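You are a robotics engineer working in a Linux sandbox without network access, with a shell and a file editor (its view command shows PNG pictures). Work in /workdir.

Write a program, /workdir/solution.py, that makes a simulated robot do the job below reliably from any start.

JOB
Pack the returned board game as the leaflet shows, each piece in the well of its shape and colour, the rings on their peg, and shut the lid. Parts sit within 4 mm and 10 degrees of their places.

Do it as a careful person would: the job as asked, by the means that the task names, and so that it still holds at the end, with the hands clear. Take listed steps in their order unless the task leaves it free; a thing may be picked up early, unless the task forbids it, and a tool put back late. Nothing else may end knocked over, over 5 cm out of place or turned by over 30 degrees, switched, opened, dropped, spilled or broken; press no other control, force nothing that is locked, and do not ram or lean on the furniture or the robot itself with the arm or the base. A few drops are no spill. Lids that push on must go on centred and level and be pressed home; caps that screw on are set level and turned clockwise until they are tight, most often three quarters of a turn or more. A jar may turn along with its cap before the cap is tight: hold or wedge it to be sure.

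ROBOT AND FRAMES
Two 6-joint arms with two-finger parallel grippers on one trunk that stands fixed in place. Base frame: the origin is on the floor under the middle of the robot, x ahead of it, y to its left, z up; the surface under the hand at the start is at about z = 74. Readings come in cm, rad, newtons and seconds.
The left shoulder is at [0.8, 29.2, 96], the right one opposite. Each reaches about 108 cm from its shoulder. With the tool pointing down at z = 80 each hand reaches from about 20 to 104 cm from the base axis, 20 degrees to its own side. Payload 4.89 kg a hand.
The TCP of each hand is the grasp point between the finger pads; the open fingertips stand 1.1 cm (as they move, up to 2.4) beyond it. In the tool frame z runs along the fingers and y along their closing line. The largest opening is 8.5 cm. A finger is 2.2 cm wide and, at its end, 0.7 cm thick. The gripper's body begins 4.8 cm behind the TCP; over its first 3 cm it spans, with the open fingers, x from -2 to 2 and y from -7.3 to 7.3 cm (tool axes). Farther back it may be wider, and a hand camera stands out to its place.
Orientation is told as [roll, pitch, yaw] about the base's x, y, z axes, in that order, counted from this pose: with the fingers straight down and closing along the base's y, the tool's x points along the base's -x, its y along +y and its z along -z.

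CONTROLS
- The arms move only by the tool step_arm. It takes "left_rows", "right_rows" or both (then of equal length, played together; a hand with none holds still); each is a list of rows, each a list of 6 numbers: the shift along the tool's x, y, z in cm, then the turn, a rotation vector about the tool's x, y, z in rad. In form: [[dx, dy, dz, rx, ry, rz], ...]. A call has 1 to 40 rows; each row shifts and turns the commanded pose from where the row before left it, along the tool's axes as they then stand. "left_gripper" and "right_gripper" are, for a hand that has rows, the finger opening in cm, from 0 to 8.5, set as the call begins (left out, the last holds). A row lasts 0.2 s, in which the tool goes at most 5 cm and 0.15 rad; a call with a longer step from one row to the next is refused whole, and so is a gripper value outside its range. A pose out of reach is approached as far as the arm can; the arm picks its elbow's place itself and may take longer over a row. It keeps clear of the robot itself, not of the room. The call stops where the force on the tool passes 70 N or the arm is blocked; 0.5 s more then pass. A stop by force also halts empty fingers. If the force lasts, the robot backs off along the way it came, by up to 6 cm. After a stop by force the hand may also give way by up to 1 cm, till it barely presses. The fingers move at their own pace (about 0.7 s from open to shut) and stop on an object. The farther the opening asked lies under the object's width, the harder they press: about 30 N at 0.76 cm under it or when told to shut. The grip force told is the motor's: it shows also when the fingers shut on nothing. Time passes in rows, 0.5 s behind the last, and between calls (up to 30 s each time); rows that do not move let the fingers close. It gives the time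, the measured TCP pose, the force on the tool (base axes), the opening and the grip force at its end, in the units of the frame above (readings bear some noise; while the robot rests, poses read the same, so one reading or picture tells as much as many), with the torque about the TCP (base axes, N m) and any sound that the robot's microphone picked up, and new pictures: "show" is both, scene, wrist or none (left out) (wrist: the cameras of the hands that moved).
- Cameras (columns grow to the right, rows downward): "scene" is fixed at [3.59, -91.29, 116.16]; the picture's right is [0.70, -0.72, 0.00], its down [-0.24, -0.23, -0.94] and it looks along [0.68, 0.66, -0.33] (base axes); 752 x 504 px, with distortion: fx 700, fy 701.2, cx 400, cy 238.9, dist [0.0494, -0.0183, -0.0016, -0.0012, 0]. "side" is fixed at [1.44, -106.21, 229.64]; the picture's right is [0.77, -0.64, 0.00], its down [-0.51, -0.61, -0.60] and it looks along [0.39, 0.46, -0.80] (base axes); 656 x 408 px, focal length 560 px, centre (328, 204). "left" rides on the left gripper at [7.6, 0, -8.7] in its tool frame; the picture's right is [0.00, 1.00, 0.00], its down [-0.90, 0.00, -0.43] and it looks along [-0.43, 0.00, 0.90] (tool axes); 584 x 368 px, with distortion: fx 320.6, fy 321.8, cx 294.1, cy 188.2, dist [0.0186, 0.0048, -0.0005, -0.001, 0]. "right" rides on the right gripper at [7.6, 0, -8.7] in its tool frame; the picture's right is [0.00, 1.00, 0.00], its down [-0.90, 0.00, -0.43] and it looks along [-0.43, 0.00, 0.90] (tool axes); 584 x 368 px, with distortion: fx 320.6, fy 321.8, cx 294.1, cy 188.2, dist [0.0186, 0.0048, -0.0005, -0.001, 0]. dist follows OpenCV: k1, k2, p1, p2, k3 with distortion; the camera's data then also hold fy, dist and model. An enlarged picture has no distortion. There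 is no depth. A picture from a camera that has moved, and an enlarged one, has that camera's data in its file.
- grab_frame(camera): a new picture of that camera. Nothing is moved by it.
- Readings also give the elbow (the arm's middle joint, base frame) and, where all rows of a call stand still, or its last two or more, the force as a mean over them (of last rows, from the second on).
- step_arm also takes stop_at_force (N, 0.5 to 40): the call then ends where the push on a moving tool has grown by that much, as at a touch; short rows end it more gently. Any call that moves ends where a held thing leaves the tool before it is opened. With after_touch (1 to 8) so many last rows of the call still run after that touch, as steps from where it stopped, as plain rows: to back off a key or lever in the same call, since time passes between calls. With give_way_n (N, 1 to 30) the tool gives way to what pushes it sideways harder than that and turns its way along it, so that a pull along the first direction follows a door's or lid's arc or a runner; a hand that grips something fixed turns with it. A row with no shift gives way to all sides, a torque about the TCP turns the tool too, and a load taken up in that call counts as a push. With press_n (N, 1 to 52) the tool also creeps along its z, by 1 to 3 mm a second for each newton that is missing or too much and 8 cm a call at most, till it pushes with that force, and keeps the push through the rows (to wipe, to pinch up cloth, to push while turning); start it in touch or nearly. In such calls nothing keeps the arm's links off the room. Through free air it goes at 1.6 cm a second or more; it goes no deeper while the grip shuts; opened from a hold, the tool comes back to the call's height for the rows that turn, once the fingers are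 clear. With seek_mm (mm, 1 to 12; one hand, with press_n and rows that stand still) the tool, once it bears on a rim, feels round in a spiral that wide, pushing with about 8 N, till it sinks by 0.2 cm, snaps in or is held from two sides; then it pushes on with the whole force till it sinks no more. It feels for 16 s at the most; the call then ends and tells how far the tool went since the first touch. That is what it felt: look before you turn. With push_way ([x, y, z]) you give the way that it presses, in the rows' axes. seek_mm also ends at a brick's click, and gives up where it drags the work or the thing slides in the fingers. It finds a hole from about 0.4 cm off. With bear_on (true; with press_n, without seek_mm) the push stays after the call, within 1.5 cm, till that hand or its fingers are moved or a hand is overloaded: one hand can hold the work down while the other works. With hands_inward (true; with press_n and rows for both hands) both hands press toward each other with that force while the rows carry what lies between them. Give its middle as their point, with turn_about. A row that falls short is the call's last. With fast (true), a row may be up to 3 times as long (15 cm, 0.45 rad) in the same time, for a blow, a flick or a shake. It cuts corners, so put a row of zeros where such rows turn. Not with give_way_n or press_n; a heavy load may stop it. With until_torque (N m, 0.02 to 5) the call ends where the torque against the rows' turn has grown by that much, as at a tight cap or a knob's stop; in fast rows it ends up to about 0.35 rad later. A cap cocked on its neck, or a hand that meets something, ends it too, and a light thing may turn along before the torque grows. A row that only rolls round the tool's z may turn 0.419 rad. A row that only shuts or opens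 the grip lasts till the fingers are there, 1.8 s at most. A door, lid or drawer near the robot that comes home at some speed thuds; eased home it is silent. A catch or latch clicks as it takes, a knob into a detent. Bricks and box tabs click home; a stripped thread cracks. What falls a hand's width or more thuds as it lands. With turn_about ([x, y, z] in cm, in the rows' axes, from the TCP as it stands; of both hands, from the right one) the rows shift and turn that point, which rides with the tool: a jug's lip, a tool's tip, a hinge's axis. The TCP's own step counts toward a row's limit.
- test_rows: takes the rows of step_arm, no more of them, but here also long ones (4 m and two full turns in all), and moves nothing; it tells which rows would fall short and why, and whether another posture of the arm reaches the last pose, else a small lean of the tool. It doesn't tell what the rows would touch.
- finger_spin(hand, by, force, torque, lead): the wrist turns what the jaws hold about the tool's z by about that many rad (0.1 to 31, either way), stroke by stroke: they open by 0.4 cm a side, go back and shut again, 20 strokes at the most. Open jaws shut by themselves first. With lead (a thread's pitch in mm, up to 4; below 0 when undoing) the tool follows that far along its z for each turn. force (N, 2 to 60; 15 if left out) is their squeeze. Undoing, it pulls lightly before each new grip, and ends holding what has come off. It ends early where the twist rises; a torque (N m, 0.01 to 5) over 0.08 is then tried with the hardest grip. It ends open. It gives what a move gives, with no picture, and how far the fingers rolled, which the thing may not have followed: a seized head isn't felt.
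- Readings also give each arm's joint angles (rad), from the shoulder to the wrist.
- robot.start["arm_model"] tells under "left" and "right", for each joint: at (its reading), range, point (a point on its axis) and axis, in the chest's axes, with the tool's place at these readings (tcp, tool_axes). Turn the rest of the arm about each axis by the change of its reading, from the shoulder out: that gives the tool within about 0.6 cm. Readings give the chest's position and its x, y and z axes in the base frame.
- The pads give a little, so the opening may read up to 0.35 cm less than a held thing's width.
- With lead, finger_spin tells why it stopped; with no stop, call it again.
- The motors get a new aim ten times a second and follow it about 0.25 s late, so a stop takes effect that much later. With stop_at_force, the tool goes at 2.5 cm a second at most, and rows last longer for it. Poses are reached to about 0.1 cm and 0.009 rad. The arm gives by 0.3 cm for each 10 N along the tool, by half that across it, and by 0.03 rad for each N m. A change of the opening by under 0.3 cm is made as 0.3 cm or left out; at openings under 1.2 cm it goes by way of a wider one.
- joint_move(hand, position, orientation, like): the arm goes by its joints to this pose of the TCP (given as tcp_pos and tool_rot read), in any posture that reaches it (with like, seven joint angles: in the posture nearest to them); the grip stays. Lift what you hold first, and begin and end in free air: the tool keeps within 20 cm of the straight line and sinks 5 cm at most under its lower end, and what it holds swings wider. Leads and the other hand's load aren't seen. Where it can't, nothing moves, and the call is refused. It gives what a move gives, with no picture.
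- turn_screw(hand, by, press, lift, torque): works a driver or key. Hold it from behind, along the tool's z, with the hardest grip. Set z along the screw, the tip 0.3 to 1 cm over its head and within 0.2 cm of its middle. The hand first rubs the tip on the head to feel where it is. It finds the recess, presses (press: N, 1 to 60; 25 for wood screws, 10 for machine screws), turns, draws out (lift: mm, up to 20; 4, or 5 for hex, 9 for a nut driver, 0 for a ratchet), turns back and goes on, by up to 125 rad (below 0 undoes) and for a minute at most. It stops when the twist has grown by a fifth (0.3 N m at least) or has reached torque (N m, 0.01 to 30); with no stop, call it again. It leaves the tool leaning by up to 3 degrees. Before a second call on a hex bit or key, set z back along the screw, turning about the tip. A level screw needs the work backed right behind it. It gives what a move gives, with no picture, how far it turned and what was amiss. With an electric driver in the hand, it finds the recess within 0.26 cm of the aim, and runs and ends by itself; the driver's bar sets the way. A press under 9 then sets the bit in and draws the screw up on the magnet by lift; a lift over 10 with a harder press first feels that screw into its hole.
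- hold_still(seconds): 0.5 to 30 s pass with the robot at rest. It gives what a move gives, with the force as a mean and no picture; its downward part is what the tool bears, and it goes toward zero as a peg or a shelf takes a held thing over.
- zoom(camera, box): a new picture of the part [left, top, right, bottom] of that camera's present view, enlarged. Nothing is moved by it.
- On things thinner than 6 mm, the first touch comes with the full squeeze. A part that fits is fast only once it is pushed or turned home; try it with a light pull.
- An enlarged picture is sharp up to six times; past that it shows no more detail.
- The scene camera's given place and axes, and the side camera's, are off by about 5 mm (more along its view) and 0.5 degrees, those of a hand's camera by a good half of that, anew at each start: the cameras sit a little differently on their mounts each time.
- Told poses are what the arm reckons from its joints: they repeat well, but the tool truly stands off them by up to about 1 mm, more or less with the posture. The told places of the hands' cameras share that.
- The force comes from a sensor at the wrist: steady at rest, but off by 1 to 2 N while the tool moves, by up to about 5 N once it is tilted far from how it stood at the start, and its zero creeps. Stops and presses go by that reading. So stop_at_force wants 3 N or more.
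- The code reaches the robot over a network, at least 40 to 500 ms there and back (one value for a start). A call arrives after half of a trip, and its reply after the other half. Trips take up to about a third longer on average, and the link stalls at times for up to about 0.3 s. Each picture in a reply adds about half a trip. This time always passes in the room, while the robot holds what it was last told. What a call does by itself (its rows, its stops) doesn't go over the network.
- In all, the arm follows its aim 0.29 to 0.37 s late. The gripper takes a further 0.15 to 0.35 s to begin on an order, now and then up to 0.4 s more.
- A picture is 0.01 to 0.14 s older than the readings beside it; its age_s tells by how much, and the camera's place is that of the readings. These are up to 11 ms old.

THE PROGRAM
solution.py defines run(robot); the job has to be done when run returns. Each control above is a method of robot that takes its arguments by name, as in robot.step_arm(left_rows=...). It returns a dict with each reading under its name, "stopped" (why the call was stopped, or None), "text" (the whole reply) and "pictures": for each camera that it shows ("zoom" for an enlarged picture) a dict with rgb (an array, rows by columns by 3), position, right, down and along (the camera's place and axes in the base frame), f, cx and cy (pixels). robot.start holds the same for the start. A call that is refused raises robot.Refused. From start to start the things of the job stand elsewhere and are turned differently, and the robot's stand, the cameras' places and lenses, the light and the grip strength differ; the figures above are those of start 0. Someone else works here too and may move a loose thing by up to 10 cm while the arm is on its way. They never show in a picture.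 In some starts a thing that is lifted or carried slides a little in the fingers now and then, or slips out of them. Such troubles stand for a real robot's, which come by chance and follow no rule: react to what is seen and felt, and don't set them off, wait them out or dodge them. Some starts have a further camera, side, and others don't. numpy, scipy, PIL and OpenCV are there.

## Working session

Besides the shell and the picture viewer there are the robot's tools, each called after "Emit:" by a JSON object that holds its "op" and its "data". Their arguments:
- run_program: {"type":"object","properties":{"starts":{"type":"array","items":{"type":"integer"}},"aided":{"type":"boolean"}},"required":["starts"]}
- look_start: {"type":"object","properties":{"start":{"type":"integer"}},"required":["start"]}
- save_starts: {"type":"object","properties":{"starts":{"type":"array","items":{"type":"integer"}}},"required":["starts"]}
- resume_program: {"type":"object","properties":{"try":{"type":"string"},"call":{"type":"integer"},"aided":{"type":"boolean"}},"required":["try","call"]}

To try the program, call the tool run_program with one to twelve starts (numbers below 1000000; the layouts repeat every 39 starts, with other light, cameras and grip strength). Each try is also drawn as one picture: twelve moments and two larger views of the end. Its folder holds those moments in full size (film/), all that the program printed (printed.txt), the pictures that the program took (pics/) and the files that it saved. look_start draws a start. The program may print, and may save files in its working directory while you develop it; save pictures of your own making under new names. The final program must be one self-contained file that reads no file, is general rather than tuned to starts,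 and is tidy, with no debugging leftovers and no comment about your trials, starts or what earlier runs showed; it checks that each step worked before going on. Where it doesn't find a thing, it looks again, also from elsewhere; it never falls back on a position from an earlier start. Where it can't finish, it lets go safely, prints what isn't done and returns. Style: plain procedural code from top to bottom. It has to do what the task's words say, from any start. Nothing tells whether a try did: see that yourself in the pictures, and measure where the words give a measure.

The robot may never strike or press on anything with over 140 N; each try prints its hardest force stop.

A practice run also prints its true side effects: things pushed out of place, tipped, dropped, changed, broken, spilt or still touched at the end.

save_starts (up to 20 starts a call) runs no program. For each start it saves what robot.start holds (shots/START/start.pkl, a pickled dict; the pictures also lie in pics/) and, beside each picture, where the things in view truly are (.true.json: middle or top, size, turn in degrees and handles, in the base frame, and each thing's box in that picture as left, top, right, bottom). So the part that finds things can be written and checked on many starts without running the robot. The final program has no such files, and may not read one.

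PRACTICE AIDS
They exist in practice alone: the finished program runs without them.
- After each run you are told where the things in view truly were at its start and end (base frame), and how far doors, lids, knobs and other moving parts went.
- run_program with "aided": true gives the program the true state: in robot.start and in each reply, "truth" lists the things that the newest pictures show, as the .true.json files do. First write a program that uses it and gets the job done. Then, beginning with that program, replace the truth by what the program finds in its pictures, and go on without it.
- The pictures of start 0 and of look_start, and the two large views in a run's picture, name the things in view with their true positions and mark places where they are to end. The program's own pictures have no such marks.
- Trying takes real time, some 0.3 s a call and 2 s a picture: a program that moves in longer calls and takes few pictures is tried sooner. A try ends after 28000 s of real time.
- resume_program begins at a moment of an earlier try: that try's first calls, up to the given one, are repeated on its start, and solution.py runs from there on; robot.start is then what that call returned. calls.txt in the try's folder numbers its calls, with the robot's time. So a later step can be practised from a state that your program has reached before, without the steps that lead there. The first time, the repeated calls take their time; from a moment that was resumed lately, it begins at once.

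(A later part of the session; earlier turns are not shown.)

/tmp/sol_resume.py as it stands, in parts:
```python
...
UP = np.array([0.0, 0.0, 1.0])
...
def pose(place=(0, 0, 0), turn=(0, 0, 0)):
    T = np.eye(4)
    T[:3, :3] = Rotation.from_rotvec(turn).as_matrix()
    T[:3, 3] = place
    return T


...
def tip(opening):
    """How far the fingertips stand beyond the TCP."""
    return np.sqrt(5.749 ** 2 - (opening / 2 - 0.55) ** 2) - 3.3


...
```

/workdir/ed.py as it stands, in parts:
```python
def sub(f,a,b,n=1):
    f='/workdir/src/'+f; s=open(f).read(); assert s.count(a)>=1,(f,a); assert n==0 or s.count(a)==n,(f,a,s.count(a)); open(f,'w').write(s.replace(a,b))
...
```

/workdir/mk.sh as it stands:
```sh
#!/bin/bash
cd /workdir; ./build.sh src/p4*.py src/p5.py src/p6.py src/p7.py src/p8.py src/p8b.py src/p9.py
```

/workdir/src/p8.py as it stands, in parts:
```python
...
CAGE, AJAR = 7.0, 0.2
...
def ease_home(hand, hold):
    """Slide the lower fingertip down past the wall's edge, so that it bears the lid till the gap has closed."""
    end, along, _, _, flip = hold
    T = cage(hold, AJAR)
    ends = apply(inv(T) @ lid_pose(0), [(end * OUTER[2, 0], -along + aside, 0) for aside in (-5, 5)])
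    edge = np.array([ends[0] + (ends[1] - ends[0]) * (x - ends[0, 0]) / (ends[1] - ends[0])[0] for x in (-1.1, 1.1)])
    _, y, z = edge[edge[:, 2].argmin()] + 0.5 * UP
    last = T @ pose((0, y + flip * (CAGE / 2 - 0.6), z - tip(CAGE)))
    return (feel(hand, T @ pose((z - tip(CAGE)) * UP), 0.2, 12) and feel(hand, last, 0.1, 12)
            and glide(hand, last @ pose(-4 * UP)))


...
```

```bash
cd /workdir && cat src/p1.py src/p2.py src/p3.py
```

```text
"""Pack the board game in the leaflet's order and shut the lid.

Lengths are in cm. A pose is a 4 x 4 matrix. The case's frame lies in the middle of its underside,
with x along the hinge and y toward it; a piece's frame lies in the middle of its foot.
"""
import functools
import itertools

import cv2
import numpy as np
from numpy.linalg import inv, norm
from scipy.ndimage import uniform_filter
from scipy.sparse.csgraph import dijkstra
from scipy.spatial import ConvexHull
from scipy.spatial.transform import Rotation

# ---------------------------------------------------------------- geometry

HANDS = ("left", "right")
UP = np.array([0.0, 0.0, 1.0])
TABLE = 74.0


def pose(place=(0, 0, 0), turn=(0, 0, 0)):
    T = np.eye(4)
    T[:3, :3] = Rotation.from_rotvec(turn).as_matrix()
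    T[:3, 3] = place
    return T


def frame(y, z, place):
    T = np.eye(4)
    T[:3] = np.stack([np.cross(y, z), y, z, place], 1)
    return T


def shifted(T, by):
    return pose(by) @ T


def apply(T, points):
    return np.asarray(points, float) @ T[:3, :3].T + T[:3, 3]


def unit(v):
    return v / np.maximum(norm(v, axis=-1, keepdims=True), 1e-9)


def wrap(angle, period=2 * np.pi):
    return (angle + period / 2) % period - period / 2


def yaw_of(T):
    return np.arctan2(T[1, 0], T[0, 0])


def turn_of(T):
    return Rotation.from_matrix(T[:3, :3]).as_rotvec()


def apart(A, B):
    """The distance and the angle between two poses."""
    return norm(A[:3, 3] - B[:3, 3]), norm(turn_of(inv(A) @ B))


def grid(*axes):
    return np.stack(np.meshgrid(*axes, indexing="ij"), -1).reshape(-1, len(axes)).astype(float)


def polygon(corners, radius):
    t = np.arange(corners) * 2 * np.pi / corners
    return radius * np.stack([np.cos(t), np.sin(t)], 1)


def rectangle(length, width):
    return np.array([[-1, -1], [1, -1], [1, 1], [-1, 1]]) * [length / 2, width / 2]


def grown(outline, by):
    side = unit(np.roll(outline, -1, 0) - outline) @ [[0, -1], [1, 0]]
    last = np.roll(side, 1, 0)
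    return outline + by * (side + last) / (1 + (side * last).sum(1))[:, None]


def prism(outline, *levels):
    return np.array([[x, y, z] for z in levels for x, y in outline], float)


def lathe(*profile):
    return np.vstack([prism(polygon(24, r), z) for r, z in profile])


def solid(corners):
    """A convex body, as its corners and its bounding planes. A big one also has planes across its edges."""
    hull = ConvexHull(corners)
    corners, planes = hull.points[hull.vertices], np.unique(hull.equations.round(5), axis=0)
    if np.ptp(corners, axis=0).max() > 20:
        ways = unit(np.delete(grid(*[(-1, 0, 1)] * 3), 13, 0))
        planes = np.vstack([planes, np.c_[ways, -(corners @ ways.T).max(0)]])
    return {"corners": corners, "planes": planes}


def placed(body, T):
    normals = body["planes"][:, :3] @ T[:3, :3].T
    return {"corners": apply(T, body["corners"]), "planes": np.c_[normals, body["planes"][:, 3] - normals @ T[:3, 3]]}


def outside(body, points):
    """How far the points lie outside the body, at least; below zero inside it."""
    return (points @ body["planes"][:, :3].T + body["planes"][:, 3]).max(-1)


def hidden(eye, points, bodies, slack=0.0):
    """Which points lie behind one of the bodies, each grown by slack, as seen from the eye."""
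    rays = points - eye
    ways = unit(rays)
    result = np.zeros(len(points), bool)
    for body in bodies:
        middle = body["corners"].mean(0) - eye
        radius = norm(body["corners"] - eye - middle, axis=1).max() + 2 * abs(slack)
        near = np.flatnonzero(middle @ middle - (ways @ middle) ** 2 < radius ** 2)
        if len(near):
            rate = rays[near] @ body["planes"][:, :3].T
            rate = np.where(abs(rate) < 1e-9, 1e-9, rate)
            cut = (slack - body["planes"][:, :3] @ eye - body["planes"][:, 3]) / rate
            enter = np.where(rate < 0, cut, 0).max(1)
            result[near] |= enter < np.where(rate > 0, cut, 1).min(1).clip(max=1)
    return result


def edges_of(corners, step):
    """Points along a convex body's edges. A row holds the point, the edge's way and both faces' normals."""
    hull = ConvexHull(corners)
    rows = []
    for i, triangle in enumerate(hull.simplices):
        for k, j in enumerate(hull.neighbors[i]):
            first, second = hull.equations[[i, j], :3]
            if j > i and first @ second < 0.9999:
                a, b = hull.points[np.delete(triangle, k)]
                count = max(1, int(norm(b - a) / step))
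                rows += [np.r_[a + (b - a) * (n + 1) / (count + 1), unit(b - a), first, second] for n in range(count)]
    return np.array(rows)


def skin_of(corners, patch=0.15):
    """Points on a convex body's surface, one for each patch of this area. A row holds the point and the normal."""
    hull = ConvexHull(corners)
    a, b, c = triangles = hull.points[hull.simplices.T]
    faces = np.searchsorted(np.cumsum(norm(np.cross(b - a, c - a), axis=1) / 2), np.arange(patch / 2, hull.area, patch))
    shares = np.random.default_rng(0).dirichlet([1, 1, 1], len(faces)).T
    return np.c_[(triangles[:, faces] * shares[..., None]).sum(0), hull.equations[faces, :3]]


def line_of(outline, level, step):
    """Points along a level outline. A row holds the point and the line's way."""
    rows = []
    for a, b in zip(outline, np.roll(outline, -1, 0)):
        count = max(1, int(norm(b - a) / step))
        rows += [np.r_[a + (b - a) * (n + 1) / (count + 1), level, unit(b - a), 0] for n in range(count)]
    return np.array(rows)


# ---------------------------------------------------------------- the game

def shape(outline, hulls, group, pinches, endwise=(), bevel=0.0, coloured=(), bare=None, lines=(), tumbles=(),
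          rods=(), sure=0.68):
    """A kind of piece, made of convex hulls and thin rods. It looks the same after each turn of its group.

    A pinch is the bearing of the closing line in degrees, the width, the point to take the piece by, how far
    below that point the pads reach, and a cost. Endwise are pinches from foot to top: a width and a point.
    Coloured are the parts that may show as one patch of its colour, and bare is the space in which it has none.
    Lines are drawn on its top. Tumbles are the rolls, in degrees, by which it may come to lie.
    Sure is the share of its edges that must show in its well for it to count as seen there.
    """
    corners, bodies = np.vstack(hulls), [solid(hull) for hull in [*hulls, *rods]]
    middle = UP * corners[:, 2].max() / 2
    turns = [pose(middle, turn) @ pose(-middle) for turn in Rotation.create_group(group).as_rotvec()]
    skin = np.vstack([skin_of(hull) for hull in [*hulls, *rods]])
    skin = skin[np.min([outside(body, skin[:, :3] + 0.05 * skin[:, 3:]) for body in bodies], 0) > 0]
    return {"outline": outline, "bodies": bodies, "whole": solid(corners), "middle": middle, "turns": turns,
            "ways": sum(T[2, 2] > 0.9 for T in turns), "edges": np.vstack([edges_of(hull, 0.3) for hull in hulls]),
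            "fine edges": np.vstack([edges_of(hull, 0.3) for hull in [*hulls, *rods]]),
            "skin": skin, "bare": np.zeros(len(skin), bool) if bare is None else outside(solid(bare), skin[:, :3]) < 0,
            "pinches": [(pose(turn=np.radians(bearing) * UP)[:3, 0], *more) for bearing, *more in pinches]
            + [(UP, width, point, 0.6, 3) for width, point in endwise],
            "bevel": bevel, "coloured": [corners, *coloured], "lines": lines, "tumbles": tumbles, "sure": sure}


PACK, DIE, ISLAND, TIMER = rectangle(6.4, 1.6), rectangle(1.9, 1.9), polygon(6, 2.1), polygon(6, 1.4)
BOAT = np.array([[-2.6, -1], [0.9, -1], [2.6, 0], [0.9, 1], [-2.6, 1]])
CABIN = rectangle(1.7, 1.2) - [1.15, 0]
SHAPES = {
    "die": shape(DIE, [prism(DIE, 0, 1.9)], "O",
                 [(a, 2.59 if a % 90 else 1.9, (0, 0, 1.6), 0.62, 3 if a % 90 else 0) for a in range(0, 180, 45)],
                 bevel=0.12, coloured=[prism(DIE, 1.9)], sure=0.85),
    "card pack": shape(PACK, [prism(PACK, 0, 4.3)], "C2",
                       [(90, 1.6, (x, 0, 3.4), 1.1, abs(x) / 3) for x in (0, -1.8, 1.8)]
                       + [(0, 6.4, (0, 0, 3.4), 1.1, 1.5)], endwise=[(4.3, (x, 0, 2.15)) for x in (0, -1.8, 1.8)],
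                       bevel=0.07, coloured=[prism(PACK, 2.5, 4.3)], bare=prism(rectangle(6.38, 2), 0.01, 1.2),
                       tumbles=[90]),
    "boat": shape(BOAT, [prism(BOAT, 0, 1.8), prism(CABIN, 1.8, 2.6)], "C1",
                  [(90, 2.0, (-0.6, 0, 1.55), 0.6, 0), (0, 5.1, (0, 0, 1.55), 0.6, 3)],
                  endwise=[(1.8, (1.0, 0, 0.9)), (2.6, (-1.15, 0, 1.3))],
                  bevel=0.1, coloured=[prism(BOAT, 0, 1.8)], bare=prism(BOAT, 1.81, 3), tumbles=[90, -90, 180]),
    "sand timer": shape(TIMER, [prism(TIMER, 0, 0.5), prism(TIMER, 3.9, 4.4)], "D6",
                        [(a, 2.42, (0, 0, 3.9), 1.2, 0) for a in (30, 90, 150)], endwise=[(4.4, (0, 0, 2.2))],
                        bevel=0.05, coloured=[prism(TIMER, 4.2, 4.4)], bare=prism(TIMER, 0.49, 3.91), tumbles=[90],
                        rods=[prism(polygon(8, 0.12) + corner, 0.5, 3.9) for corner in polygon(6, 1.17)], sure=0.55),
    "ring": shape(polygon(24, 1.75), [lathe((1.0, 0), (1.76, 0.24), (1.76, 0.74), (1.0, 1.0))], "D24",
                  [(a, 3.5, (0, 0, 0.55), 0.37, 0) for a in range(0, 180, 15)], endwise=[(1.0, (0, 0, 0.5))],
                  bare=prism(polygon(12, 0.68), -1, 2), lines=line_of(polygon(24, 0.68), 0.95, 1)),
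    "island": shape(ISLAND, [prism(ISLAND, 0, 1.8)], "C6",
                    [(a, 3.64 if a % 60 else 4.17, (0, 0, 1.55), 0.6, 0 if a % 60 else 3) for a in range(0, 180, 30)],
                    endwise=[(1.8, (0, 0, 0.9))], bevel=0.1, bare=prism(polygon(12, 1.1), 1, 2),
                    lines=line_of(polygon(24, 1.1), 1.8, 1), tumbles=[90, 180]),
    "beacon": shape(polygon(12, 1.2), [lathe((1.15, 0), (1.15, 1.95), (0.92, 2.85)), lathe((0.96, 3.45), (0.05, 4.2))],
                    "C24", [(a, 2.3, (0, 0, 1.7), 0.72, 0) for a in range(0, 180, 15)], endwise=[(4.2, (0, 0, 2.1))],
                    tumbles=[90]),
}

FLOOR, RIM, WALL, PEG_TOP = 0.6, 1.4, 2.7, 4.4
PEG = np.array([11.6, 4.0])
FLEET = ("red", "blue", "green", "yellow")
PLACES = [{"kind": kind, "colour": colour, "pose": pose(place)} for kind, colour, place in (
    [("die", "white", (x, -7.2, FLOOR)) for x in (5.8, 11.5)]
    + [("card pack", colour, (x, -7.2, FLOOR)) for colour, x in (("purple", -11.0), ("teal", -2.2))]
    + [("boat", colour, (7.7 * n - 11.53, -2.2, FLOOR)) for n, colour in enumerate(FLEET)]
    + [("sand timer", "black", (6.4, 2.8, FLOOR))]
    + [("ring", "orange", (*PEG, FLOOR + n)) for n in range(3)]
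    + [("island", "green", (x, 2.8, FLOOR)) for x in (-11.8, -5.2, 1.4)]
    + [("beacon", colour, (6.0 * n - 11.8, 7.6, FLOOR)) for n, colour in enumerate(FLEET)])]
WELLS = [(place["colour"], SHAPES[place["kind"]]["outline"] + place["pose"][:2, 3])
         for place in PLACES if place["kind"] != "ring"]

OUTER, INNER = rectangle(33.2, 22.2), rectangle(32.1, 21.1)
WALLS = [solid(prism([OUTER[n - 1], OUTER[n], INNER[n], INNER[n - 1]], 0, WALL)) for n in range(4)]
POST = solid(prism(polygon(12, 0.6) + PEG, FLOOR, PEG_TOP))
TRAY = [solid(prism(OUTER, 0, FLOOR))] + [solid(prism(grown(outline, 0.45), FLOOR, RIM)) for _, outline in WELLS]

HINGE = pose((0, 11.4, WALL))
LID_TOP = 3.5
LID = prism(OUTER - [0, 11.4], 0, LID_TOP)
LID_BODIES = [solid(LID), solid(prism(rectangle(3.8, 1.4) - [0, 23.1], 0.7, 1.3))]

# The leaflet's stand with some room round it, from the middle of its foot.
LEAFLET = solid([[x, y, z] for x, z in ((-1.5, 0), (14, 28), (19, 28), (19, 0)) for y in (-22.5, 22.5)])


def stack(room):
    """The two boxes that lie on each other, with this much room round them."""
    box = prism(rectangle(20 + 2 * room, 27 + 2 * room), 0, 5 + room)
    return [box + 5 * UP, apply(pose((0, 0.4, 0), -0.09 * UP), box)]


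state = {}


def lid_pose(angle):
    return state["case"] @ HINGE @ pose(turn=(-angle, 0, 0))


def body_of(piece):
    return placed(SHAPES[piece["kind"]]["whole"], piece["pose"])


def upright(T):
    return T[2, 2] > 0.9


def standing(piece):
    """Whether the piece stands upright on the table."""
    return piece["pose"][2, 2] > 0.999 and abs(piece["pose"][2, 3] - TABLE) < 0.05


def foot(piece, T):
    """The height of the piece's lowest point in this pose."""
    return apply(T, SHAPES[piece["kind"]]["whole"]["corners"])[:, 2].min()


def middle_of(piece):
    return apply(piece["pose"], SHAPES[piece["kind"]]["middle"])


def over_case(points, beyond=0.0):
    return (abs(apply(inv(state["case"]), points)[..., :2]) < OUTER[2] + beyond).all(-1)


def lid_bodies():
    return [placed(body, lid_pose(state["lid"])) for body in LID_BODIES]


def case_bodies(parts):
    return [placed(body, state["case"]) for body in parts]


def things(without=None):
    """What stands on the table, apart from the case's tray and lid."""
    return (state["scenery"] + case_bodies(WALLS + [POST])
            + [body_of(piece) for piece in state["pieces"] if piece is not without])


# ---------------------------------------------------------------- the arms

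TOOL_DOWN = np.diag([-1.0, 1.0, -1.0])
EYE = pose((7.6, 0, -8.7), (0, -0.444, 0)) @ pose(turn=(0, 0, np.pi / 2))
WIDEST = 8.5
CARRY = TABLE + 6.3
LINK_RADII = np.repeat([6.8, 5.0, 5.6, 6.7, 6.3, 6.0, 5.0, 4.7], [7, 9, 1, 1, 1, 1, 1, 8])
BALL = unit(np.delete(grid(*[(-1, 0, 1)] * 3), 13, 0)) * 1.1


def other(hand):
    return HANDS[hand == "left"]


def side(hand):
    return 1 if hand == "left" else -1


def tip(opening):
    """How far the fingertips stand beyond the TCP."""
    return np.sqrt(5.749 ** 2 - (opening / 2 - 0.55) ** 2) - 3.3


@functools.lru_cache(None)
def gripper(opening):
    """The gripper as convex bodies in the tool's frame, and as balls (middle, radius) that cover it."""
    y, z, span = opening / 2, tip(opening), 6.1 + 0.145 * opening
    finger = [(y, z), (y + 0.7, z), (y + 1.3, z - 0.6), (y + 1.3, z - 3.9), (y, z - 3.9)]
    link = [(y, z - 3.9), (y + 1.6, z - 3.9), (y + 3.2, z - 5), (span, -5), (span, -8.5), (3.7, -10), (y, -10)]
    hulls = [np.array([(x, way * a, b) for x in (-half, half) for a, b in profile])
             for profile, half in ((finger, 1.1), (link, 1.9)) for way in (-1, 1)]
    skins = [np.vstack([hull, edges_of(hull, step)[:, :3]]) for hull, step in zip(hulls, (0.6, 0.6, 1.5, 1.5))]
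    balls = [np.c_[skin, np.full(len(skin), radius)] for skin, radius in zip(skins, (0, 0, 0.2, 0.2))]
    balls += [grid([0], [-2, 0, 2], [-7], [2.5]), grid([0], [0], [-9.5, -12.5, -15.5], [4.3]),
              grid([-4], [0], [-9.5, -11.5], [2.4]), grid([5.5, 8.2], [0], [-9.7, -11], [2.4])]
    return [solid(hull) for hull in hulls], np.vstack(balls)


def links(hand, tools):
    """For each tool pose, the middles of balls along the arm, the play left to its reach, and its bearing."""
    base = np.array([6, 42 * side(hand), 96])
    z = tools[:, :3, 2]
    wrist = tools[:, :3, 3] - 24.2 * z
    dx, dy, _ = (wrist - base).T
    bearing = np.arctan2(dy, dx) + side(hand) * np.arcsin(13.4 / np.hypot(dx, dy).clip(14))
    out = np.stack([np.cos(bearing), np.sin(bearing), 0 * bearing], 1)
    inward = side(hand) * np.cross(out, UP)
    axis = unit(np.cross(inward, z)) * side(hand)
    second = wrist - 10 * axis
    first = second - 13.4 * inward
    reach = norm(first - base, axis=1)
    rise = np.arcsin((first - base)[:, 2] / reach) + np.arccos(((reach ** 2 + 269.6) / (85 * reach)).clip(-1, 1))
    elbow = base + 42.5 * (np.cos(rise)[:, None] * out + np.sin(rise)[:, None] * UP)
    spans = ((base + 13.8 * inward, elbow + 13.8 * inward, 7), (elbow, first, 11), (first - 2 * inward, second, 4),
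             (second - 2 * axis, wrist, 4), (wrist - 2 * z, wrist + 5 * z, 3))
    roll = np.arccos((-tools[:, :3, 0] * axis).sum(1).clip(-1, 1))
    play = np.min([81 - reach, reach - 28, 20 * (2.9 - roll), 30 * (0.86 - abs((z * inward).sum(1))),
                   30 * (-z[:, 2] - 0.3)], 0)
    return np.concatenate([np.linspace(a, b, n, axis=1) for a, b, n in spans], 1), play, bearing


def arm_bodies(hand, T, opening):
    middles = links(hand, T[None])[0][0]
    balls = np.split(middles[:, None] + LINK_RADII[:, None, None] * BALL, [7, 18, 22, 26])
    housing = gripper(opening)[1]
    housing = housing[housing[:, 3] > 1]
    balls.append(apply(T, housing[:, None, :3] + housing[:, None, 3:] * BALL))
    return [solid(ball.reshape(-1, 3)) for ball in balls] + [placed(body, T) for body in gripper(opening)[0]]


def clearance(hand, tools, opening, bodies, load=()):
    """For each tool pose, the least gap (2 at most) to the table, to the bodies and to the end of the arm's reach."""
    if len(tools) > 1000:
        return np.concatenate([clearance(hand, half, opening, bodies, load) for half in np.array_split(tools, 2)])
    middles, play, _ = links(hand, tools)
    gaps = play.clip(max=2)
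    live = np.flatnonzero(play > -2)
    balls = np.vstack([gripper(opening)[1]] + [np.r_[point, 0] for point in load])
    points = balls[:, :3] @ tools[live, :3, :3].transpose(0, 2, 1) + tools[live, None, :3, 3]
    points = np.concatenate([points, middles[live]], 1)
    radii = np.r_[balls[:, 3], LINK_RADII]
    gaps[live] = gaps[live].clip(max=(points[..., 2] - radii - TABLE).min(1))
    owner, radii, points = np.repeat(live, len(radii)), np.tile(radii, len(live)), points.reshape(-1, 3).T
    for body in sorted(bodies, key=lambda body: -body["corners"][:, 2].max()):
        low, high = body["corners"].min(0) - 2, body["corners"].max(0) + 2
        keep = points[2] - radii < high[2]
        if not keep.all():
            owner, radii, points = owner[keep], radii[keep], points[:, keep]
        near = np.flatnonzero(abs(points[1] - (low + high)[1] / 2) < (high - low)[1] / 2 + radii)
        near = near[abs(points[0, near] - (low + high)[0] / 2) < (high - low)[0] / 2 + radii[near]]
        np.minimum.at(gaps, owner[near], outside(body, points[:, near].T) - radii[near])
    return gaps


def tools_at(stances):
    """Tool poses from stances. A stance is the place, the lean about x and y, and the yaw."""
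    stances = np.atleast_2d(stances)
    turns = Rotation.from_rotvec(stances[:, 3:] * [1, 1, 0]) * Rotation.from_rotvec(stances[:, 3:] * UP)
    tools = np.tile(np.eye(4), (len(stances), 1, 1))
    tools[:, :3, :3], tools[:, :3, 3] = turns.as_matrix() @ TOOL_DOWN, stances[:, :3]
    return tools


def stances_of(hand, tools):
    """The stances of tool poses, with the yaw counted the way round that the wrist can go."""
    z = tools[:, :3, 2]
    leans = unit(np.cross(z, UP)) * np.arccos(-z[:, 2:].clip(-1, 1))
    flat = Rotation.from_rotvec(-leans).as_matrix() @ tools[:, :3, :3] @ TOOL_DOWN
    bearing = links(hand, tools)[2]
    return np.c_[tools[:, :3, 3], leans[:, :2], bearing + wrap(np.arctan2(flat[:, 1, 0], flat[:, 0, 0]) - bearing)]


def span(a, b):
    """The length of the way between stances, with turns counted at the gripper's radius."""
    return norm((b - a) * [1, 1, 1, 25, 25, 10], axis=-1)


@functools.lru_cache(None)
def home(hand):
    return tools_at([40, 52 * side(hand), 106, 0, 0, 0.4 * side(hand)])[0]


def tool(hand):
    reading = state["reading"]
    T = pose(reading[hand + "_tcp_pos"])
    T[:3, :3] = Rotation.from_euler("xyz", reading[hand + "_tool_rot"]).as_matrix() @ TOOL_DOWN
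    return T


def opening_of(hand):
    return round(float(np.clip(state["reading"][hand + "_opening"], 0, WIDEST)), 1)


def station(hand):
    """Where this hand stays while the other works: at home, unless it holds the lid."""
    return state["lid holders"].get(hand, home(hand))


def obstacles(hand, without=None):
    """All that this arm must keep off."""
    return things(without) + case_bodies(TRAY) + lid_bodies() + arm_bodies(other(hand), station(other(hand)), WIDEST)


def play_rows(hand, tools, opening=None, **options):
    """Take the tool through these poses, a row each. Tells whether it went all the way."""
    if opening is not None:
        options[hand + "_gripper"] = float(np.clip(opening, 0, WIDEST))
    for first in range(0, len(tools), 40):
        poses = [tool(hand), *tools[first:first + 40]]
        steps = [inv(a) @ b for a, b in zip(poses, poses[1:])]
        options[hand + "_rows"] = [np.r_[step[:3, 3], turn_of(step)].round(5).tolist() for step in steps]
        state["reading"] = state["robot"].step_arm(**options)
        if state["load"][hand]:
            state["load"][hand]["pose"] = tool(hand) @ inv(state["load"][hand]["grasp"])
        if state["reading"]["stopped"] or "leant on" in state["reading"]["text"]:
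            return False
    return True


def glide(hand, goal, pace=3.5, **options):
    """A straight move that starts and ends softly; pace is the longest row."""
    a, b = stances_of(hand, np.array([tool(hand), goal]))
    rows = int(1.6 * max(norm(b[:3] - a[:3]) / pace, norm(b[3:] - a[3:]) / 0.12)) + 2
    shares = np.r_[(1 - np.cos(np.arange(1, rows + 1) * np.pi / rows)) / 2, 1]
    return play_rows(hand, tools_at(a + shares[:, None] * (b - a)), **options)


def set_fingers(hand, opening):
    play_rows(hand, [tool(hand)] * 5, opening)


def risk(stances):
    """How much worse than a low carry over the bare table it is to lose a load here."""
    places = stances[..., :3]
    return (1 + 0.1 * (places[..., 2] - CARRY - 3).clip(0) + 2 * over_case(places)
            + 3 * (outside(state["top"], places) + 3).clip(0, 5))


def route(hand, start, goal, opening, bodies, load=()):
    """Tool poses that lead clear of the bodies to the goal, by a safe way for a load; None if none are found."""
    ends = np.array([start, goal])
    gaps = clearance(hand, ends, opening, bodies, load) - 0.15
    if gaps[1] < -0.6:
        return None

    def free(stances):
        eased = np.minimum(gaps[0] + 0.05 * (1 - 3 * min(gaps[0], 0)) * span(a, stances), gaps[1] + 0.05 * span(b, stances))
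        return clearance(hand, tools_at(stances), opening, bodies, load) > eased.clip(max=0.8)

    nodes = a, b = stances_of(hand, ends)
    dice = np.random.default_rng(0)
    for count in (0, 45, 70):
        if count:
            more = a + dice.choice([0, 0.25, 0.5, 0.75, 1], (400, 1)) * (b - a)
            more += dice.random((400, 1)) * dice.normal(size=more.shape) * [20, 20, 0, 0.3, 0.3, 0.4]
            more[:, 2] += 30 * (dice.random(400) * 1.5 - 0.5).clip(0) ** 1.5
            more = np.vstack([[end + [0, 0, rise, 0, 0, 0] for end in (a, b) for rise in (4, 12, 20, 26)], more])
            more = more[(more[:, 0] > 36) & (more[:, 2] < 118) & (more[:, 1] * side(hand) > -45)]
            nodes = np.vstack([nodes, more[free(more)][:count]])
        i, j = np.triu_indices(len(nodes), 1)
        for share in (0.5, 0.25, 0.75):
            keep = free(nodes[i] + share * (nodes[j] - nodes[i])) if len(i) else []
            i, j = i[keep], j[keep]
        costs = np.full((len(nodes),) * 2, np.inf)
        costs[i, j] = costs[j, i] = 3 + span(nodes[i], nodes[j]) * (
            risk(np.linspace(nodes[i], nodes[j], 7)).mean(0) if len(load) else 1)
        passed = set()
        for _ in range(150):
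            before = dijkstra(costs, indices=1, return_predecessors=True)[1]
            if before[0] < 0:
                break
            chain = [0]
            while chain[-1] != 1:
                chain.append(before[chain[-1]])
            for i, j in set(zip(chain, chain[1:])) - passed:
                if not free(np.linspace(nodes[i], nodes[j], int(span(nodes[i], nodes[j]) / 1.2) + 2)).all():
                    costs[i, j] = costs[j, i] = np.inf
                    break
                passed.add((i, j))
            else:
                return list(tools_at(nodes[chain[1:]]))
    return None


def go(hand, goal, opening=None):
    """Go to the goal round all obstacles, with the other arm out of the way. Tells whether it got there."""
    mate = other(hand)
    if apart(tool(mate), station(mate))[0] > 2 and not travel(
            mate, home(mate), things() + case_bodies(TRAY) + lid_bodies() + arm_bodies(hand, tool(hand), WIDEST)):
        return False
    return travel(hand, goal, obstacles(hand, state["load"][hand]), opening)


def travel(hand, goal, bodies, opening=None):
    width, load = max(opening_of(hand), round(opening or 0, 1)), state["load"][hand]
    corners = apply(inv(tool(hand)), body_of(load)["corners"]) if load else ()
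    way = route(hand, tool(hand), goal, width, bodies, corners)
    return way is not None and all(glide(hand, T, opening=opening) for T in way) and apart(tool(hand), goal)[0] < 1
```

```bash
cd /workdir && python3 - <<'E'
from ed import *
sub('p8.py',"+ 0.5 * UP\n    last = T @ pose((0, y + flip * (CAGE / 2 - 0.6), z - tip(CAGE)))","+ 0.35 * UP\n    last = T @ pose((0, y + flip * (CAGE / 2 - 0.6), z - tip(CAGE)))")
E
./mk.sh && cat src/p4a.py | head -420
```

```text
# ---------------------------------------------------------------- pictures

# The range of hue, and the least purity where the colour is light and where it is dark.
HUES = {"red": (-25, 12, 0.3, 0.35), "orange": (12, 37, 0.36, 0.55), "yellow": (37, 68, 0.39, 0.62),
        "green": (85, 151, 0.22, 0.25), "teal": (149, 203, 0.22, 0.25), "blue": (203, 243, 0.3, 0.3),
        "purple": (248, 310, 0.22, 0.22)}


def view_of(picture, hand):
    """A picture of a hand's camera, with the parts of the robot that may hide things in it."""
    told = pose(picture["position"])
    told[:3, :3] = Rotation.from_matrix(np.transpose([picture[axis] for axis in ("right", "down", "along")])).as_matrix()
    screens = [placed(body, tool(hand)) for body in gripper(opening_of(hand))[0]]
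    return {"hand": hand, "lens": picture, "told": told, "size": np.array(picture["rgb"].shape[1::-1]),
            "rgb": cv2.GaussianBlur(picture["rgb"].astype(np.float32), (0, 0), 0.8),
            "screens": screens + arm_bodies(other(hand), tool(other(hand)), WIDEST)[1:]}


def camera(view):
    return view["told"] @ state["mount"][view["hand"]]


def pixels(view, points):
    """Where points that are given in the camera's frame show in the picture."""
    lens = view["lens"]
    k1, k2, p1, p2, k3 = lens.get("dist", [0] * 5)
    depth = np.maximum(points[..., 2], 0.1)
    x, y = points[..., 0] / depth, points[..., 1] / depth
    r = np.minimum(x * x + y * y, 3)
    gain = 1 + k1 * r + k2 * r ** 2 + k3 * r ** 3
    return np.stack([lens["cx"] + lens["f"] * (x * gain + 2 * p1 * x * y + p2 * (r + 2 * x * x)),
                     lens["cy"] + lens.get("fy", lens["f"]) * (y * gain + 2 * p2 * x * y + p1 * (r + 2 * y * y))], -1)


def project(view, points):
    return pixels(view, apply(inv(camera(view)), points))


def ground(view, spot, level):
    """The point at this height that a pixel shows."""
    lens = view["lens"]
    ray = np.array([0.0, 0.0, 1.0])
    for _ in range(4):
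        ray[:2] += (spot - pixels(view, ray)) / lens["f"]
    eye, ray = camera(view)[:3, 3], camera(view)[:3, :3] @ ray
    return eye + ray * (level - eye[2]) / min(ray[2], -0.05)


def in_sight(view, points, bodies=(), border=4):
    spots, eye = project(view, points), camera(view)[:3, 3]
    seen = ((spots > border) & (spots < view["size"] - border)).all(1)
    seen[seen] = ~hidden(eye, points[seen], view["screens"], 0.12) & ~hidden(eye, points[seen], bodies)
    return seen


def sample(image, spots):
    spots = np.float32(spots)
    return cv2.remap(image, spots[..., 0], spots[..., 1], cv2.INTER_LINEAR, borderMode=cv2.BORDER_REPLICATE)


def table_tint(views):
    """The colour that this camera gives to a grey as light as the table, which is beige."""
    points = grid(np.arange(58, 100), np.arange(-55, 50), [TABLE])
    rgb = np.vstack([sample(view["rgb"], project(view, points[in_sight(view, points)])[None])[0] for view in views])
    return np.median(rgb[rgb[:, 1] > np.percentile(rgb[:, 1], 45)], 0) / np.float32([1, 0.975, 0.83])


def disc(size):
    return cv2.getStructuringElement(cv2.MORPH_ELLIPSE, (size, size))


def colours(view):
    """A mask of the picture for each colour."""
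    if "masks" not in view:
        rgb = view["rgb"] / state["tint"][view["hand"]]
        (hue, purity, light), white = cv2.split(cv2.cvtColor(rgb, cv2.COLOR_RGB2HSV)), rgb.min(2)
        masks = {name: ((hue - low) % 360 < high - low) & (purity > np.where(light > 0.8, pale, dark)) & (light > 0.08)
                 for name, (low, high, pale, dark) in HUES.items()}
        masks["table"] = (abs(hue - 52) < 25) & (purity > 0.1) & (purity < 0.47 - 0.13 * light) & (light > 0.12)
        masks["grey"] = (purity < 0.13) | (abs(hue - 52) < 35) & (purity < 0.3)
        masks["lit table"] = masks["table"] & (light > 0.72)
        light = light * (cv2.blur(np.float32(masks["table"]), (61, 61)) + 0.01) / (
            cv2.blur(light * masks["table"], (61, 61)) + 0.01)
        masks["pale"] = (purity < 0.11) & (light > 0.7)
        masks["white"] = (purity < 0.13) & (light > 1.14)
        masks["black"] = (light < 0.78) & (purity < 0.25) & (0.92 * rgb[..., :2].max(2) < rgb[..., 2] + 0.005)
        masks["dark"] = masks["black"] | (light < 0.55)
        masks["light"] = masks["grey"] & (white > 1.3 * cv2.medianBlur(np.uint8(120 * white.clip(max=2)), 91) / 120 + 0.03)
        ridges = np.uint8(masks["grey"] & (cv2.morphologyEx(white, cv2.MORPH_TOPHAT, disc(7)) > 0.12))
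        masks["posts"] = cv2.morphologyEx(ridges, cv2.MORPH_CLOSE, disc(15)) > 0
        view["masks"] = masks
    return view["masks"]


def edge_offsets(view, spots, normals, reach, signs):
    """How far along the normals the nearest strong edges lie, and how strong they are.

    A sign other than zero tells on which side the edge is lighter.
    """
    steps = np.arange(-reach - 1, reach + 1.01, 0.5)
    lines = spots[:, None] + steps[:, None] * normals[:, None]
    profile = sum(sample(view["rgb"], lines + aside * normals[:, None, ::-1] * [-1, 1]) for aside in (-1.5, 0, 1.5)) / 3
    change, steps = profile[:, 2:] - profile[:, :-2], steps[2:-2]
    slope = np.where(signs[:, None] == 0, norm(change, axis=2), (change.sum(2) * signs[:, None] / 1.73).clip(0))
    before, here, after = slope[:, :-2], slope[:, 1:-1], slope[:, 2:]
    merit = np.where((here >= before) & (here > after), here * np.exp(-(steps / reach) ** 2), 0)
    best = np.arange(len(spots)), merit.argmax(1)
    shift = 0.25 * (before - after)[best] / np.minimum((before - 2 * here + after)[best], -1e-6)
    return steps[best[1]] + shift.clip(-0.5, 0.5), np.where(merit[best] > 0, here[best], 0)


def refine(views, T, marks, spread, reaches, axes=None, mount_spread=(0,) * 6):
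    """Fit a body's pose to the edges in the views, and with mount_spread the camera's seat too.

    marks(view, pose) gives the visible edge points in the body's frame: point, way, sign and weight.
    The spreads tell how far the pose may be off along and about the axes; each reach is one round of search.
    Returns the pose, the seat's change and the share of the points that lie on an edge.
    """
    axes = T if axes is None else axes
    spread = np.r_[spread, mount_spread]
    free = np.flatnonzero(spread)
    x = np.zeros(12)

    def guess(x):
        return axes @ pose(x[:3], x[3:6]) @ inv(axes) @ T, pose(x[6:9], x[9:])

    def misfit(x):
        body, seat = guess(x)
        return np.concatenate([((pixels(view, apply(inv(camera(view) @ seat) @ body, points)) - spots) * normals).sum(1)
                               for view, points, spots, normals, _ in matches])

    for reach in reaches:
        body, seat = guess(x)
        matches, count = [], 0
        for view in views:
            rows = marks(view, body)
            if len(rows) > 3:
                M = inv(camera(view) @ seat) @ body
                points = apply(M, rows[:, :3])
                spots = pixels(view, points)
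                normals = unit(pixels(view, apply(M, rows[:, :3] + 0.01 * rows[:, 3:6])) - spots) @ [[0, 1], [-1, 0]]
                width = max(2, round(reach * view["lens"]["f"] / np.median(points[:, 2])))
                offsets, strength = edge_offsets(view, spots, normals, width, rows[:, 6])
                good = strength > 3
                matches.append((view, rows[good, :3], (spots + offsets[:, None] * normals)[good], normals[good],
                                rows[good, 7] * (strength[good] / 12).clip(max=1)))
                count += rows[:, 7].sum()
        weights = np.concatenate([[]] + [match[4] for match in matches])
        if len(weights) < 8:
            return T, np.eye(4), 0.0
        errors = misfit(x)
        slopes = np.transpose([(misfit(x + 0.01 * spread * np.eye(12)[n]) - errors) / 0.01 for n in free])
        step = np.zeros(len(free))
        for scale in np.geomspace(width, max(0.6, width / 6), 6):
            weighted = slopes.T * weights / (1 + ((errors + slopes @ step) / scale) ** 2)
            step = -np.linalg.solve(weighted @ slopes + np.eye(len(free)), weighted @ errors + x[free] / spread[free])
        x[free] += step * spread[free]
    return *guess(x), np.sqrt(weights.clip(max=1))[abs(misfit(x)) < 1].sum() / count


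def case_lines():
    """The case's edges: point, way, sign, how steeply the side below must face the eye, and which side it is."""
    lines = [(line_of(INNER, WALL, 1.2), 1, 0.05, -1), (line_of(OUTER, WALL, 1.2), 0, -99, 1),
             (line_of(polygon(24, 1.75) + PEG, FLOOR, 1), -1, -99, 1)]
    for _, outline in WELLS:
        lines += [(line_of(outline, FLOOR, 0.5), -1, -0.1, -1), (line_of(grown(outline, 0.2), RIM, 0.5), 1, 0.15, -1),
                  (line_of(grown(outline, 0.445), RIM, 0.5), -1, 0.15, 1)]
    rows = np.vstack([np.c_[line, np.tile(more, (len(line), 1))] for line, *more in lines])
    return rows[rows[:, 1] < 11]


CASE_LINES = case_lines()


def case_marks(view, T):
    rows = CASE_LINES
    rays = apply(inv(T), camera(view)[:3, 3]) - rows[:, :3]
    facing = (np.cross(rows[:, 3:6], UP) * rays).sum(1) * rows[:, 8] / rays[:, 2]
    sharp = view["lens"]["f"] / norm(rays, axis=1) > 13
    rows = rows[(facing > rows[:, 7]) & (sharp | (rows[:, 2] != RIM))]
    points = apply(T, rows[:, :3] + 0.03 * UP)
    seen = in_sight(view, points, case_bodies(WALLS + [POST]) + lid_bodies(), 10)
    seen &= ~hidden(camera(view)[:3, 3], points, [body_of(piece) for piece in state["pieces"]], 0.25)
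    return np.c_[rows[:, :7], np.ones(len(rows))][seen]


def box_marks(hulls, bodies, up_to=99):
    """The marks of a few big boxes that stand among these bodies: their edges, up to this y."""
    rows, own = np.vstack([edges_of(hull, 1.2) for hull in hulls]), [solid(hull) for hull in hulls]
    rows = np.c_[rows[:, :6], np.zeros(len(rows)), np.ones(len(rows))][rows[:, 1] < up_to]

    def marks(view, T):
        seen = ~hidden(apply(inv(T), camera(view)[:3, 3]), rows[:, :3], own, -0.03)
        return rows[seen & in_sight(view, apply(T, rows[:, :3]), bodies)]

    return marks


def piece_marks(kind, bodies):
    """The marks of a kind of piece that stands among these bodies: its outline, its creases and its print."""
    form = SHAPES[kind]

    def marks(view, T):
        eye = apply(inv(T), camera(view)[:3, 3])
        points, ways, first, second = np.split(form["fine edges" if norm(eye) < 35 else "edges"], 4, 1)
        rays = unit(eye - points)
        a, b, bend = (first * rays).sum(1), (second * rays).sum(1), (first * second).sum(1)
        outline = a * b < 0
        across = unit(np.cross(ways, rays))
        across *= np.sign((across * (first + second)).sum(1))[:, None]
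        across = np.where(outline[:, None], across, unit(first + second))
        rounded = points + form["bevel"] * (across - (first + second) / (1 + bend)[:, None])
        seen = (outline | (a > 0.1) & (b > 0.1) & (bend < 0.7)) & ~hidden(eye, points, form["bodies"], -0.03)
        rows = np.c_[rounded, ways, 0 * a, np.where(outline, 1, 0.3)][seen]
        if len(form["lines"]) and unit(eye - form["middle"])[2] > 0.6:
            rows = np.vstack([rows, np.c_[form["lines"], np.tile([0, 1], (len(form["lines"]), 1))]])
        return rows[in_sight(view, apply(T, rows[:, :3]), bodies)]

    return marks


def colour_maps(views, level, names, bodies=()):
    """A grid of points at this height, half a cm apart, and for each colour the share of views that show it there."""
    xs, ys = np.meshgrid(np.arange(34, 140, 0.5), np.arange(-95, 80, 0.5))
    cells = np.stack([xs, ys, np.full(xs.shape, level)], -1)
    votes = {name: np.zeros(xs.shape, np.float32) for name in names}
    looks = np.full(xs.shape, 0.1, np.float32)
    for view in views:
        seen = in_sight(view, cells.reshape(-1, 3), bodies).reshape(xs.shape)
        spots = project(view, cells)
        looks += seen
        for name in votes:
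            votes[name] += seen * sample(np.float32(colours(view)[name]), spots)
    return cells, {name: votes[name] / looks for name in votes}


def find_top(views):
    """The space above the table's top."""
    cells, shares = colour_maps(views, TABLE, ["lit table"], lid_bodies())
    mask = cv2.morphologyEx(np.uint8(shares["lit table"] > 0.6), cv2.MORPH_OPEN, np.ones((9, 9)))
    _, labels, parts, _ = cv2.connectedComponentsWithStats(mask)
    outline = np.vstack([cells[(labels > 0) & (parts[labels, cv2.CC_STAT_AREA] > 1600), :2],
                         apply(state["case"], prism(OUTER, 0))[:, :2]])
    (front, right), (_, left) = outline.min(0), outline.max(0)
    return solid(prism(rectangle(70, left - right) + [front + 35, (left + right) / 2], 0, 200))


def find_print(views, level, patches, window, yaws, bodies=()):
    """How well, and where on the table, a flat pattern of coloured patches matches the views."""
    cells, shares = colour_maps(views, level, {name for name, _ in patches}, bodies)
    half = int(2 * norm(window, axis=1).max()) + 1

    def drawn(outlines, yaw):
        canvas = np.zeros((2 * half + 1,) * 2, np.float32)
        for outline in outlines:
            corners = 2 * outline @ pose(turn=yaw * UP)[:2, :2].T + half
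            cv2.fillConvexPoly(canvas, np.int32(16 * corners), 1, cv2.LINE_8, 4)
        return canvas

    results = []
    for yaw in yaws:
        match = 0
        for name in shares:
            inside = drawn([outline for colour, outline in patches if colour == name], yaw)
            rest = drawn([window], yaw) * (1 - inside)
            kernel = inside / inside.sum() - rest / rest.sum()
            match = match + cv2.filter2D(shares[name], -1, kernel, borderType=cv2.BORDER_CONSTANT)
        best = cells.reshape(-1, 3)[match.argmax()]
        results.append((match.max() / len(shares), pose((*best[:2], TABLE), yaw * UP)))
    return max(results, key=lambda result: result[0])


ON_TABLE = (1, 1, 0, 0, 0, 0.3)
IN_WELL = np.array([0.15, 0.15, 0.15, 0.06, 0.06, 0.08])


def find_case(views):
    """Find the case by its wells' colours. Tells how well they match."""
    patches = [(colour, outline) for colour, outline in WELLS if colour not in ("white", "black")]
    match, state["case"] = find_print(views, TABLE + 1, patches, INNER, np.radians(np.arange(0, 360, 4)))
    state["case"] = refine(views, state["case"], case_marks, ON_TABLE, (1.2, 0.8, 0.5, 0.3))[0]
    return match


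def measure_lid(views, angles):
    """The angle at which the lid's edges fit the views best, and the share of them that fit."""
    marks = box_marks([LID], state["scenery"], -2)
    fits = [refine(views, lid_pose(angle), marks, (0, 0, 0, 0.1, 0, 0), (1.5, 0.7, 0.4)) for angle in angles]
    T, _, support = max(fits, key=lambda fit: fit[2])
    return -turn_of(inv(lid_pose(0)) @ T)[0], support


def find_scenery(views):
    """The leaflet by its white foot, and the stack of boxes by the print on top and then by its edges."""
    yaws, bodies = np.radians(np.arange(-30, 31, 2)), lid_bodies() + case_bodies(WALLS + TRAY[:1])
    foot = [("pale", rectangle(2.5, 42) + [1.25, 0])]
    top = [("teal", rectangle(20, 6) + [0, 10.3]), ("teal", rectangle(20, 4) - [0, 11.3]),
           ("green", rectangle(18.4, 6.4) - [0, 5.8])]
    match, T = find_print(views, TABLE, foot, rectangle(6.5, 52) - [0.75, 0], yaws, bodies)
    found = [placed(LEAFLET, T)] if match > 0.35 else []
    match, T = find_print(views, TABLE + 10, top, rectangle(26, 33), yaws, bodies)
    if match > 0.35:
        marks = box_marks(stack(0), bodies + found)
        fitted, _, support = max((refine(views, T @ pose((x, 0, 0), yaw * UP), marks, ON_TABLE, (1.5, 1, 0.6, 0.4))
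                                  for x, yaw in grid((-2, 0, 2, 4), (-0.06, 0.06))), key=lambda fit: fit[2])
        print("   stack", round(support, 2), T[:2, 3], fitted[:2, 3].round(1), round(yaw_of(fitted), 2))  # DEV
        T, room = (fitted, 0.3) if support > 0.55 else (T, 2)
        found += [placed(solid(box), T) for box in stack(room)]
    return found


def calibrate(hand, views):
    """Find how this hand's camera truly sits, from its views of the case."""
    case, seat, support = refine(views, state["case"], case_marks, ON_TABLE, (0.8, 0.5, 0.3, 0.2, 0.15),
                                 mount_spread=(0.1, 0.1, 0.1, 0.002, 0.002, 0.002))
    if support > 0.4:
        state["case"], state["mount"][hand] = case, state["mount"][hand] @ seat
    return support


def rest_poses(kind, fallen):
    """The ways in which a piece can lie on a level surface, round the origin."""
    form = SHAPES[kind]
    poses = []
    for roll in (0, *form["tumbles"]) if fallen else (0,):
        T, ways = pose(turn=(np.radians(roll), 0, 0)), 1 if roll % 180 else form["ways"]
        T = shifted(T, -apply(T, form["middle"]) * [1, 1, 0] - UP * apply(T, form["whole"]["corners"])[:, 2].min())
        poses += [pose(turn=yaw * UP) @ T for yaw in np.arange(0, 2 * np.pi / ways - 0.01, np.pi / 12)]
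    return poses


def outline_of(view, corners):
    return cv2.convexHull(np.float32(project(view, corners)))


def painted(view, bodies):
    """A mask of the picture where these bodies show."""
    mask = np.zeros(view["rgb"].shape[:2], np.uint8)
    for body in bodies:
        if apply(inv(camera(view)), body["corners"])[:, 2].min() > 0.5:
            corners = np.int32(outline_of(view, body["corners"]).clip(-9999, 9999))
            cv2.fillConvexPoly(mask, corners, 1)
            cv2.polylines(mask, [corners], True, 1, 3)
    return mask > 0


def overlap(a, b):
    shared = cv2.intersectConvexConvex(a, b)[0]
    return shared / max(cv2.contourArea(a) + cv2.contourArea(b) - shared, 1)


def match_blob(view, blob, kind, fallen):
    """The pose in which this kind of piece explains a patch of colour best, and how well."""
    form = SHAPES[kind]
    moments = cv2.moments(blob)
    centre = np.array([moments["m10"], moments["m01"]]) / moments["m00"]
    trials = []
    for T, coloured in itertools.product(rest_poses(kind, fallen), form["coloured"]):
        height = apply(T, coloured).mean(0)[2]
        start = ground(view, centre, TABLE + height)
        T = shifted(T, start - UP * height)
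        own = cv2.moments(outline_of(view, apply(T, coloured)))
        if not 0.5 < moments["m00"] / max(own["m00"], 1) < 1.8:
            continue
        T = shifted(T, start - ground(view, np.array([own["m10"], own["m01"]]) / own["m00"], TABLE + height))
        trials.append((overlap(blob, outline_of(view, apply(T, coloured))), T, coloured))
    best = 0, None
    for fit, T, coloured in sorted(trials, key=lambda trial: -trial[0])[:4 if form["ways"] < 4 or fallen else 2]:
        if fit > 0.55:
            T, _, support = refine([view], T, piece_marks(kind, lid_bodies() + case_bodies(WALLS)),
                                   (0.3, 0.3, 0, 0, 0, 0.15), (0.5, 0.3, 0.2), pose(apply(T, form["middle"])))
            fit = support * overlap(blob, outline_of(view, apply(T, coloured))) * (1 if upright(T) else 0.8)
            best = max(best, (fit, T), key=lambda pair: pair[0])
    return best


def sightings(view, colour, fallen=False):
    """The loose pieces of this colour that the view shows."""
    eye = camera(view)[:3, 3]
    alike = view["screens"][:4] + (case_bodies(WALLS) + lid_bodies() if colour in ("orange", "black") else [])
    mask = np.uint8(colours(view)[colour] & ~painted(view, alike))
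    gap = int(0.8 * view["lens"]["f"] / (eye[2] - TABLE)) | 1
    mask = cv2.morphologyEx(mask, cv2.MORPH_OPEN, np.ones((2, 2)))
    mask = cv2.morphologyEx(mask, cv2.MORPH_CLOSE, disc(gap))
    found = []
    for contour in cv2.findContours(mask, cv2.RETR_EXTERNAL, cv2.CHAIN_APPROX_SIMPLE)[0]:
        blob = np.float32(cv2.convexHull(contour))
        spot = ground(view, blob[:, 0].mean(0), TABLE + 1)
        scale = view["lens"]["f"] / norm(spot - eye)
        if (scale < 4 or not 1.5 < cv2.contourArea(blob) / scale ** 2 < 45 or over_case(spot)
                or hidden(eye, spot[None], state["scenery"])[0] or hidden(eye, spot[None], lid_bodies(), -1.5)[0]):
            continue
        around = blob[:, 0] + unit(blob[:, 0] - blob[:, 0].mean(0)) * 0.7 * scale
        if sample(np.float32(colours(view)["table"]), around[None]).mean() < 0.4:
            continue
        kinds = sorted({place["kind"] for place in PLACES if place["colour"] == colour})
        (score, T), kind = max(((match_blob(view, blob, kind, fallen), kind) for kind in kinds),
                               key=lambda pair: pair[0][0])
        if score > 0.38:
            found.append({"kind": kind, "colour": colour, "pose": T, "score": score, "place": None, "scale": scale})
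    return found
```

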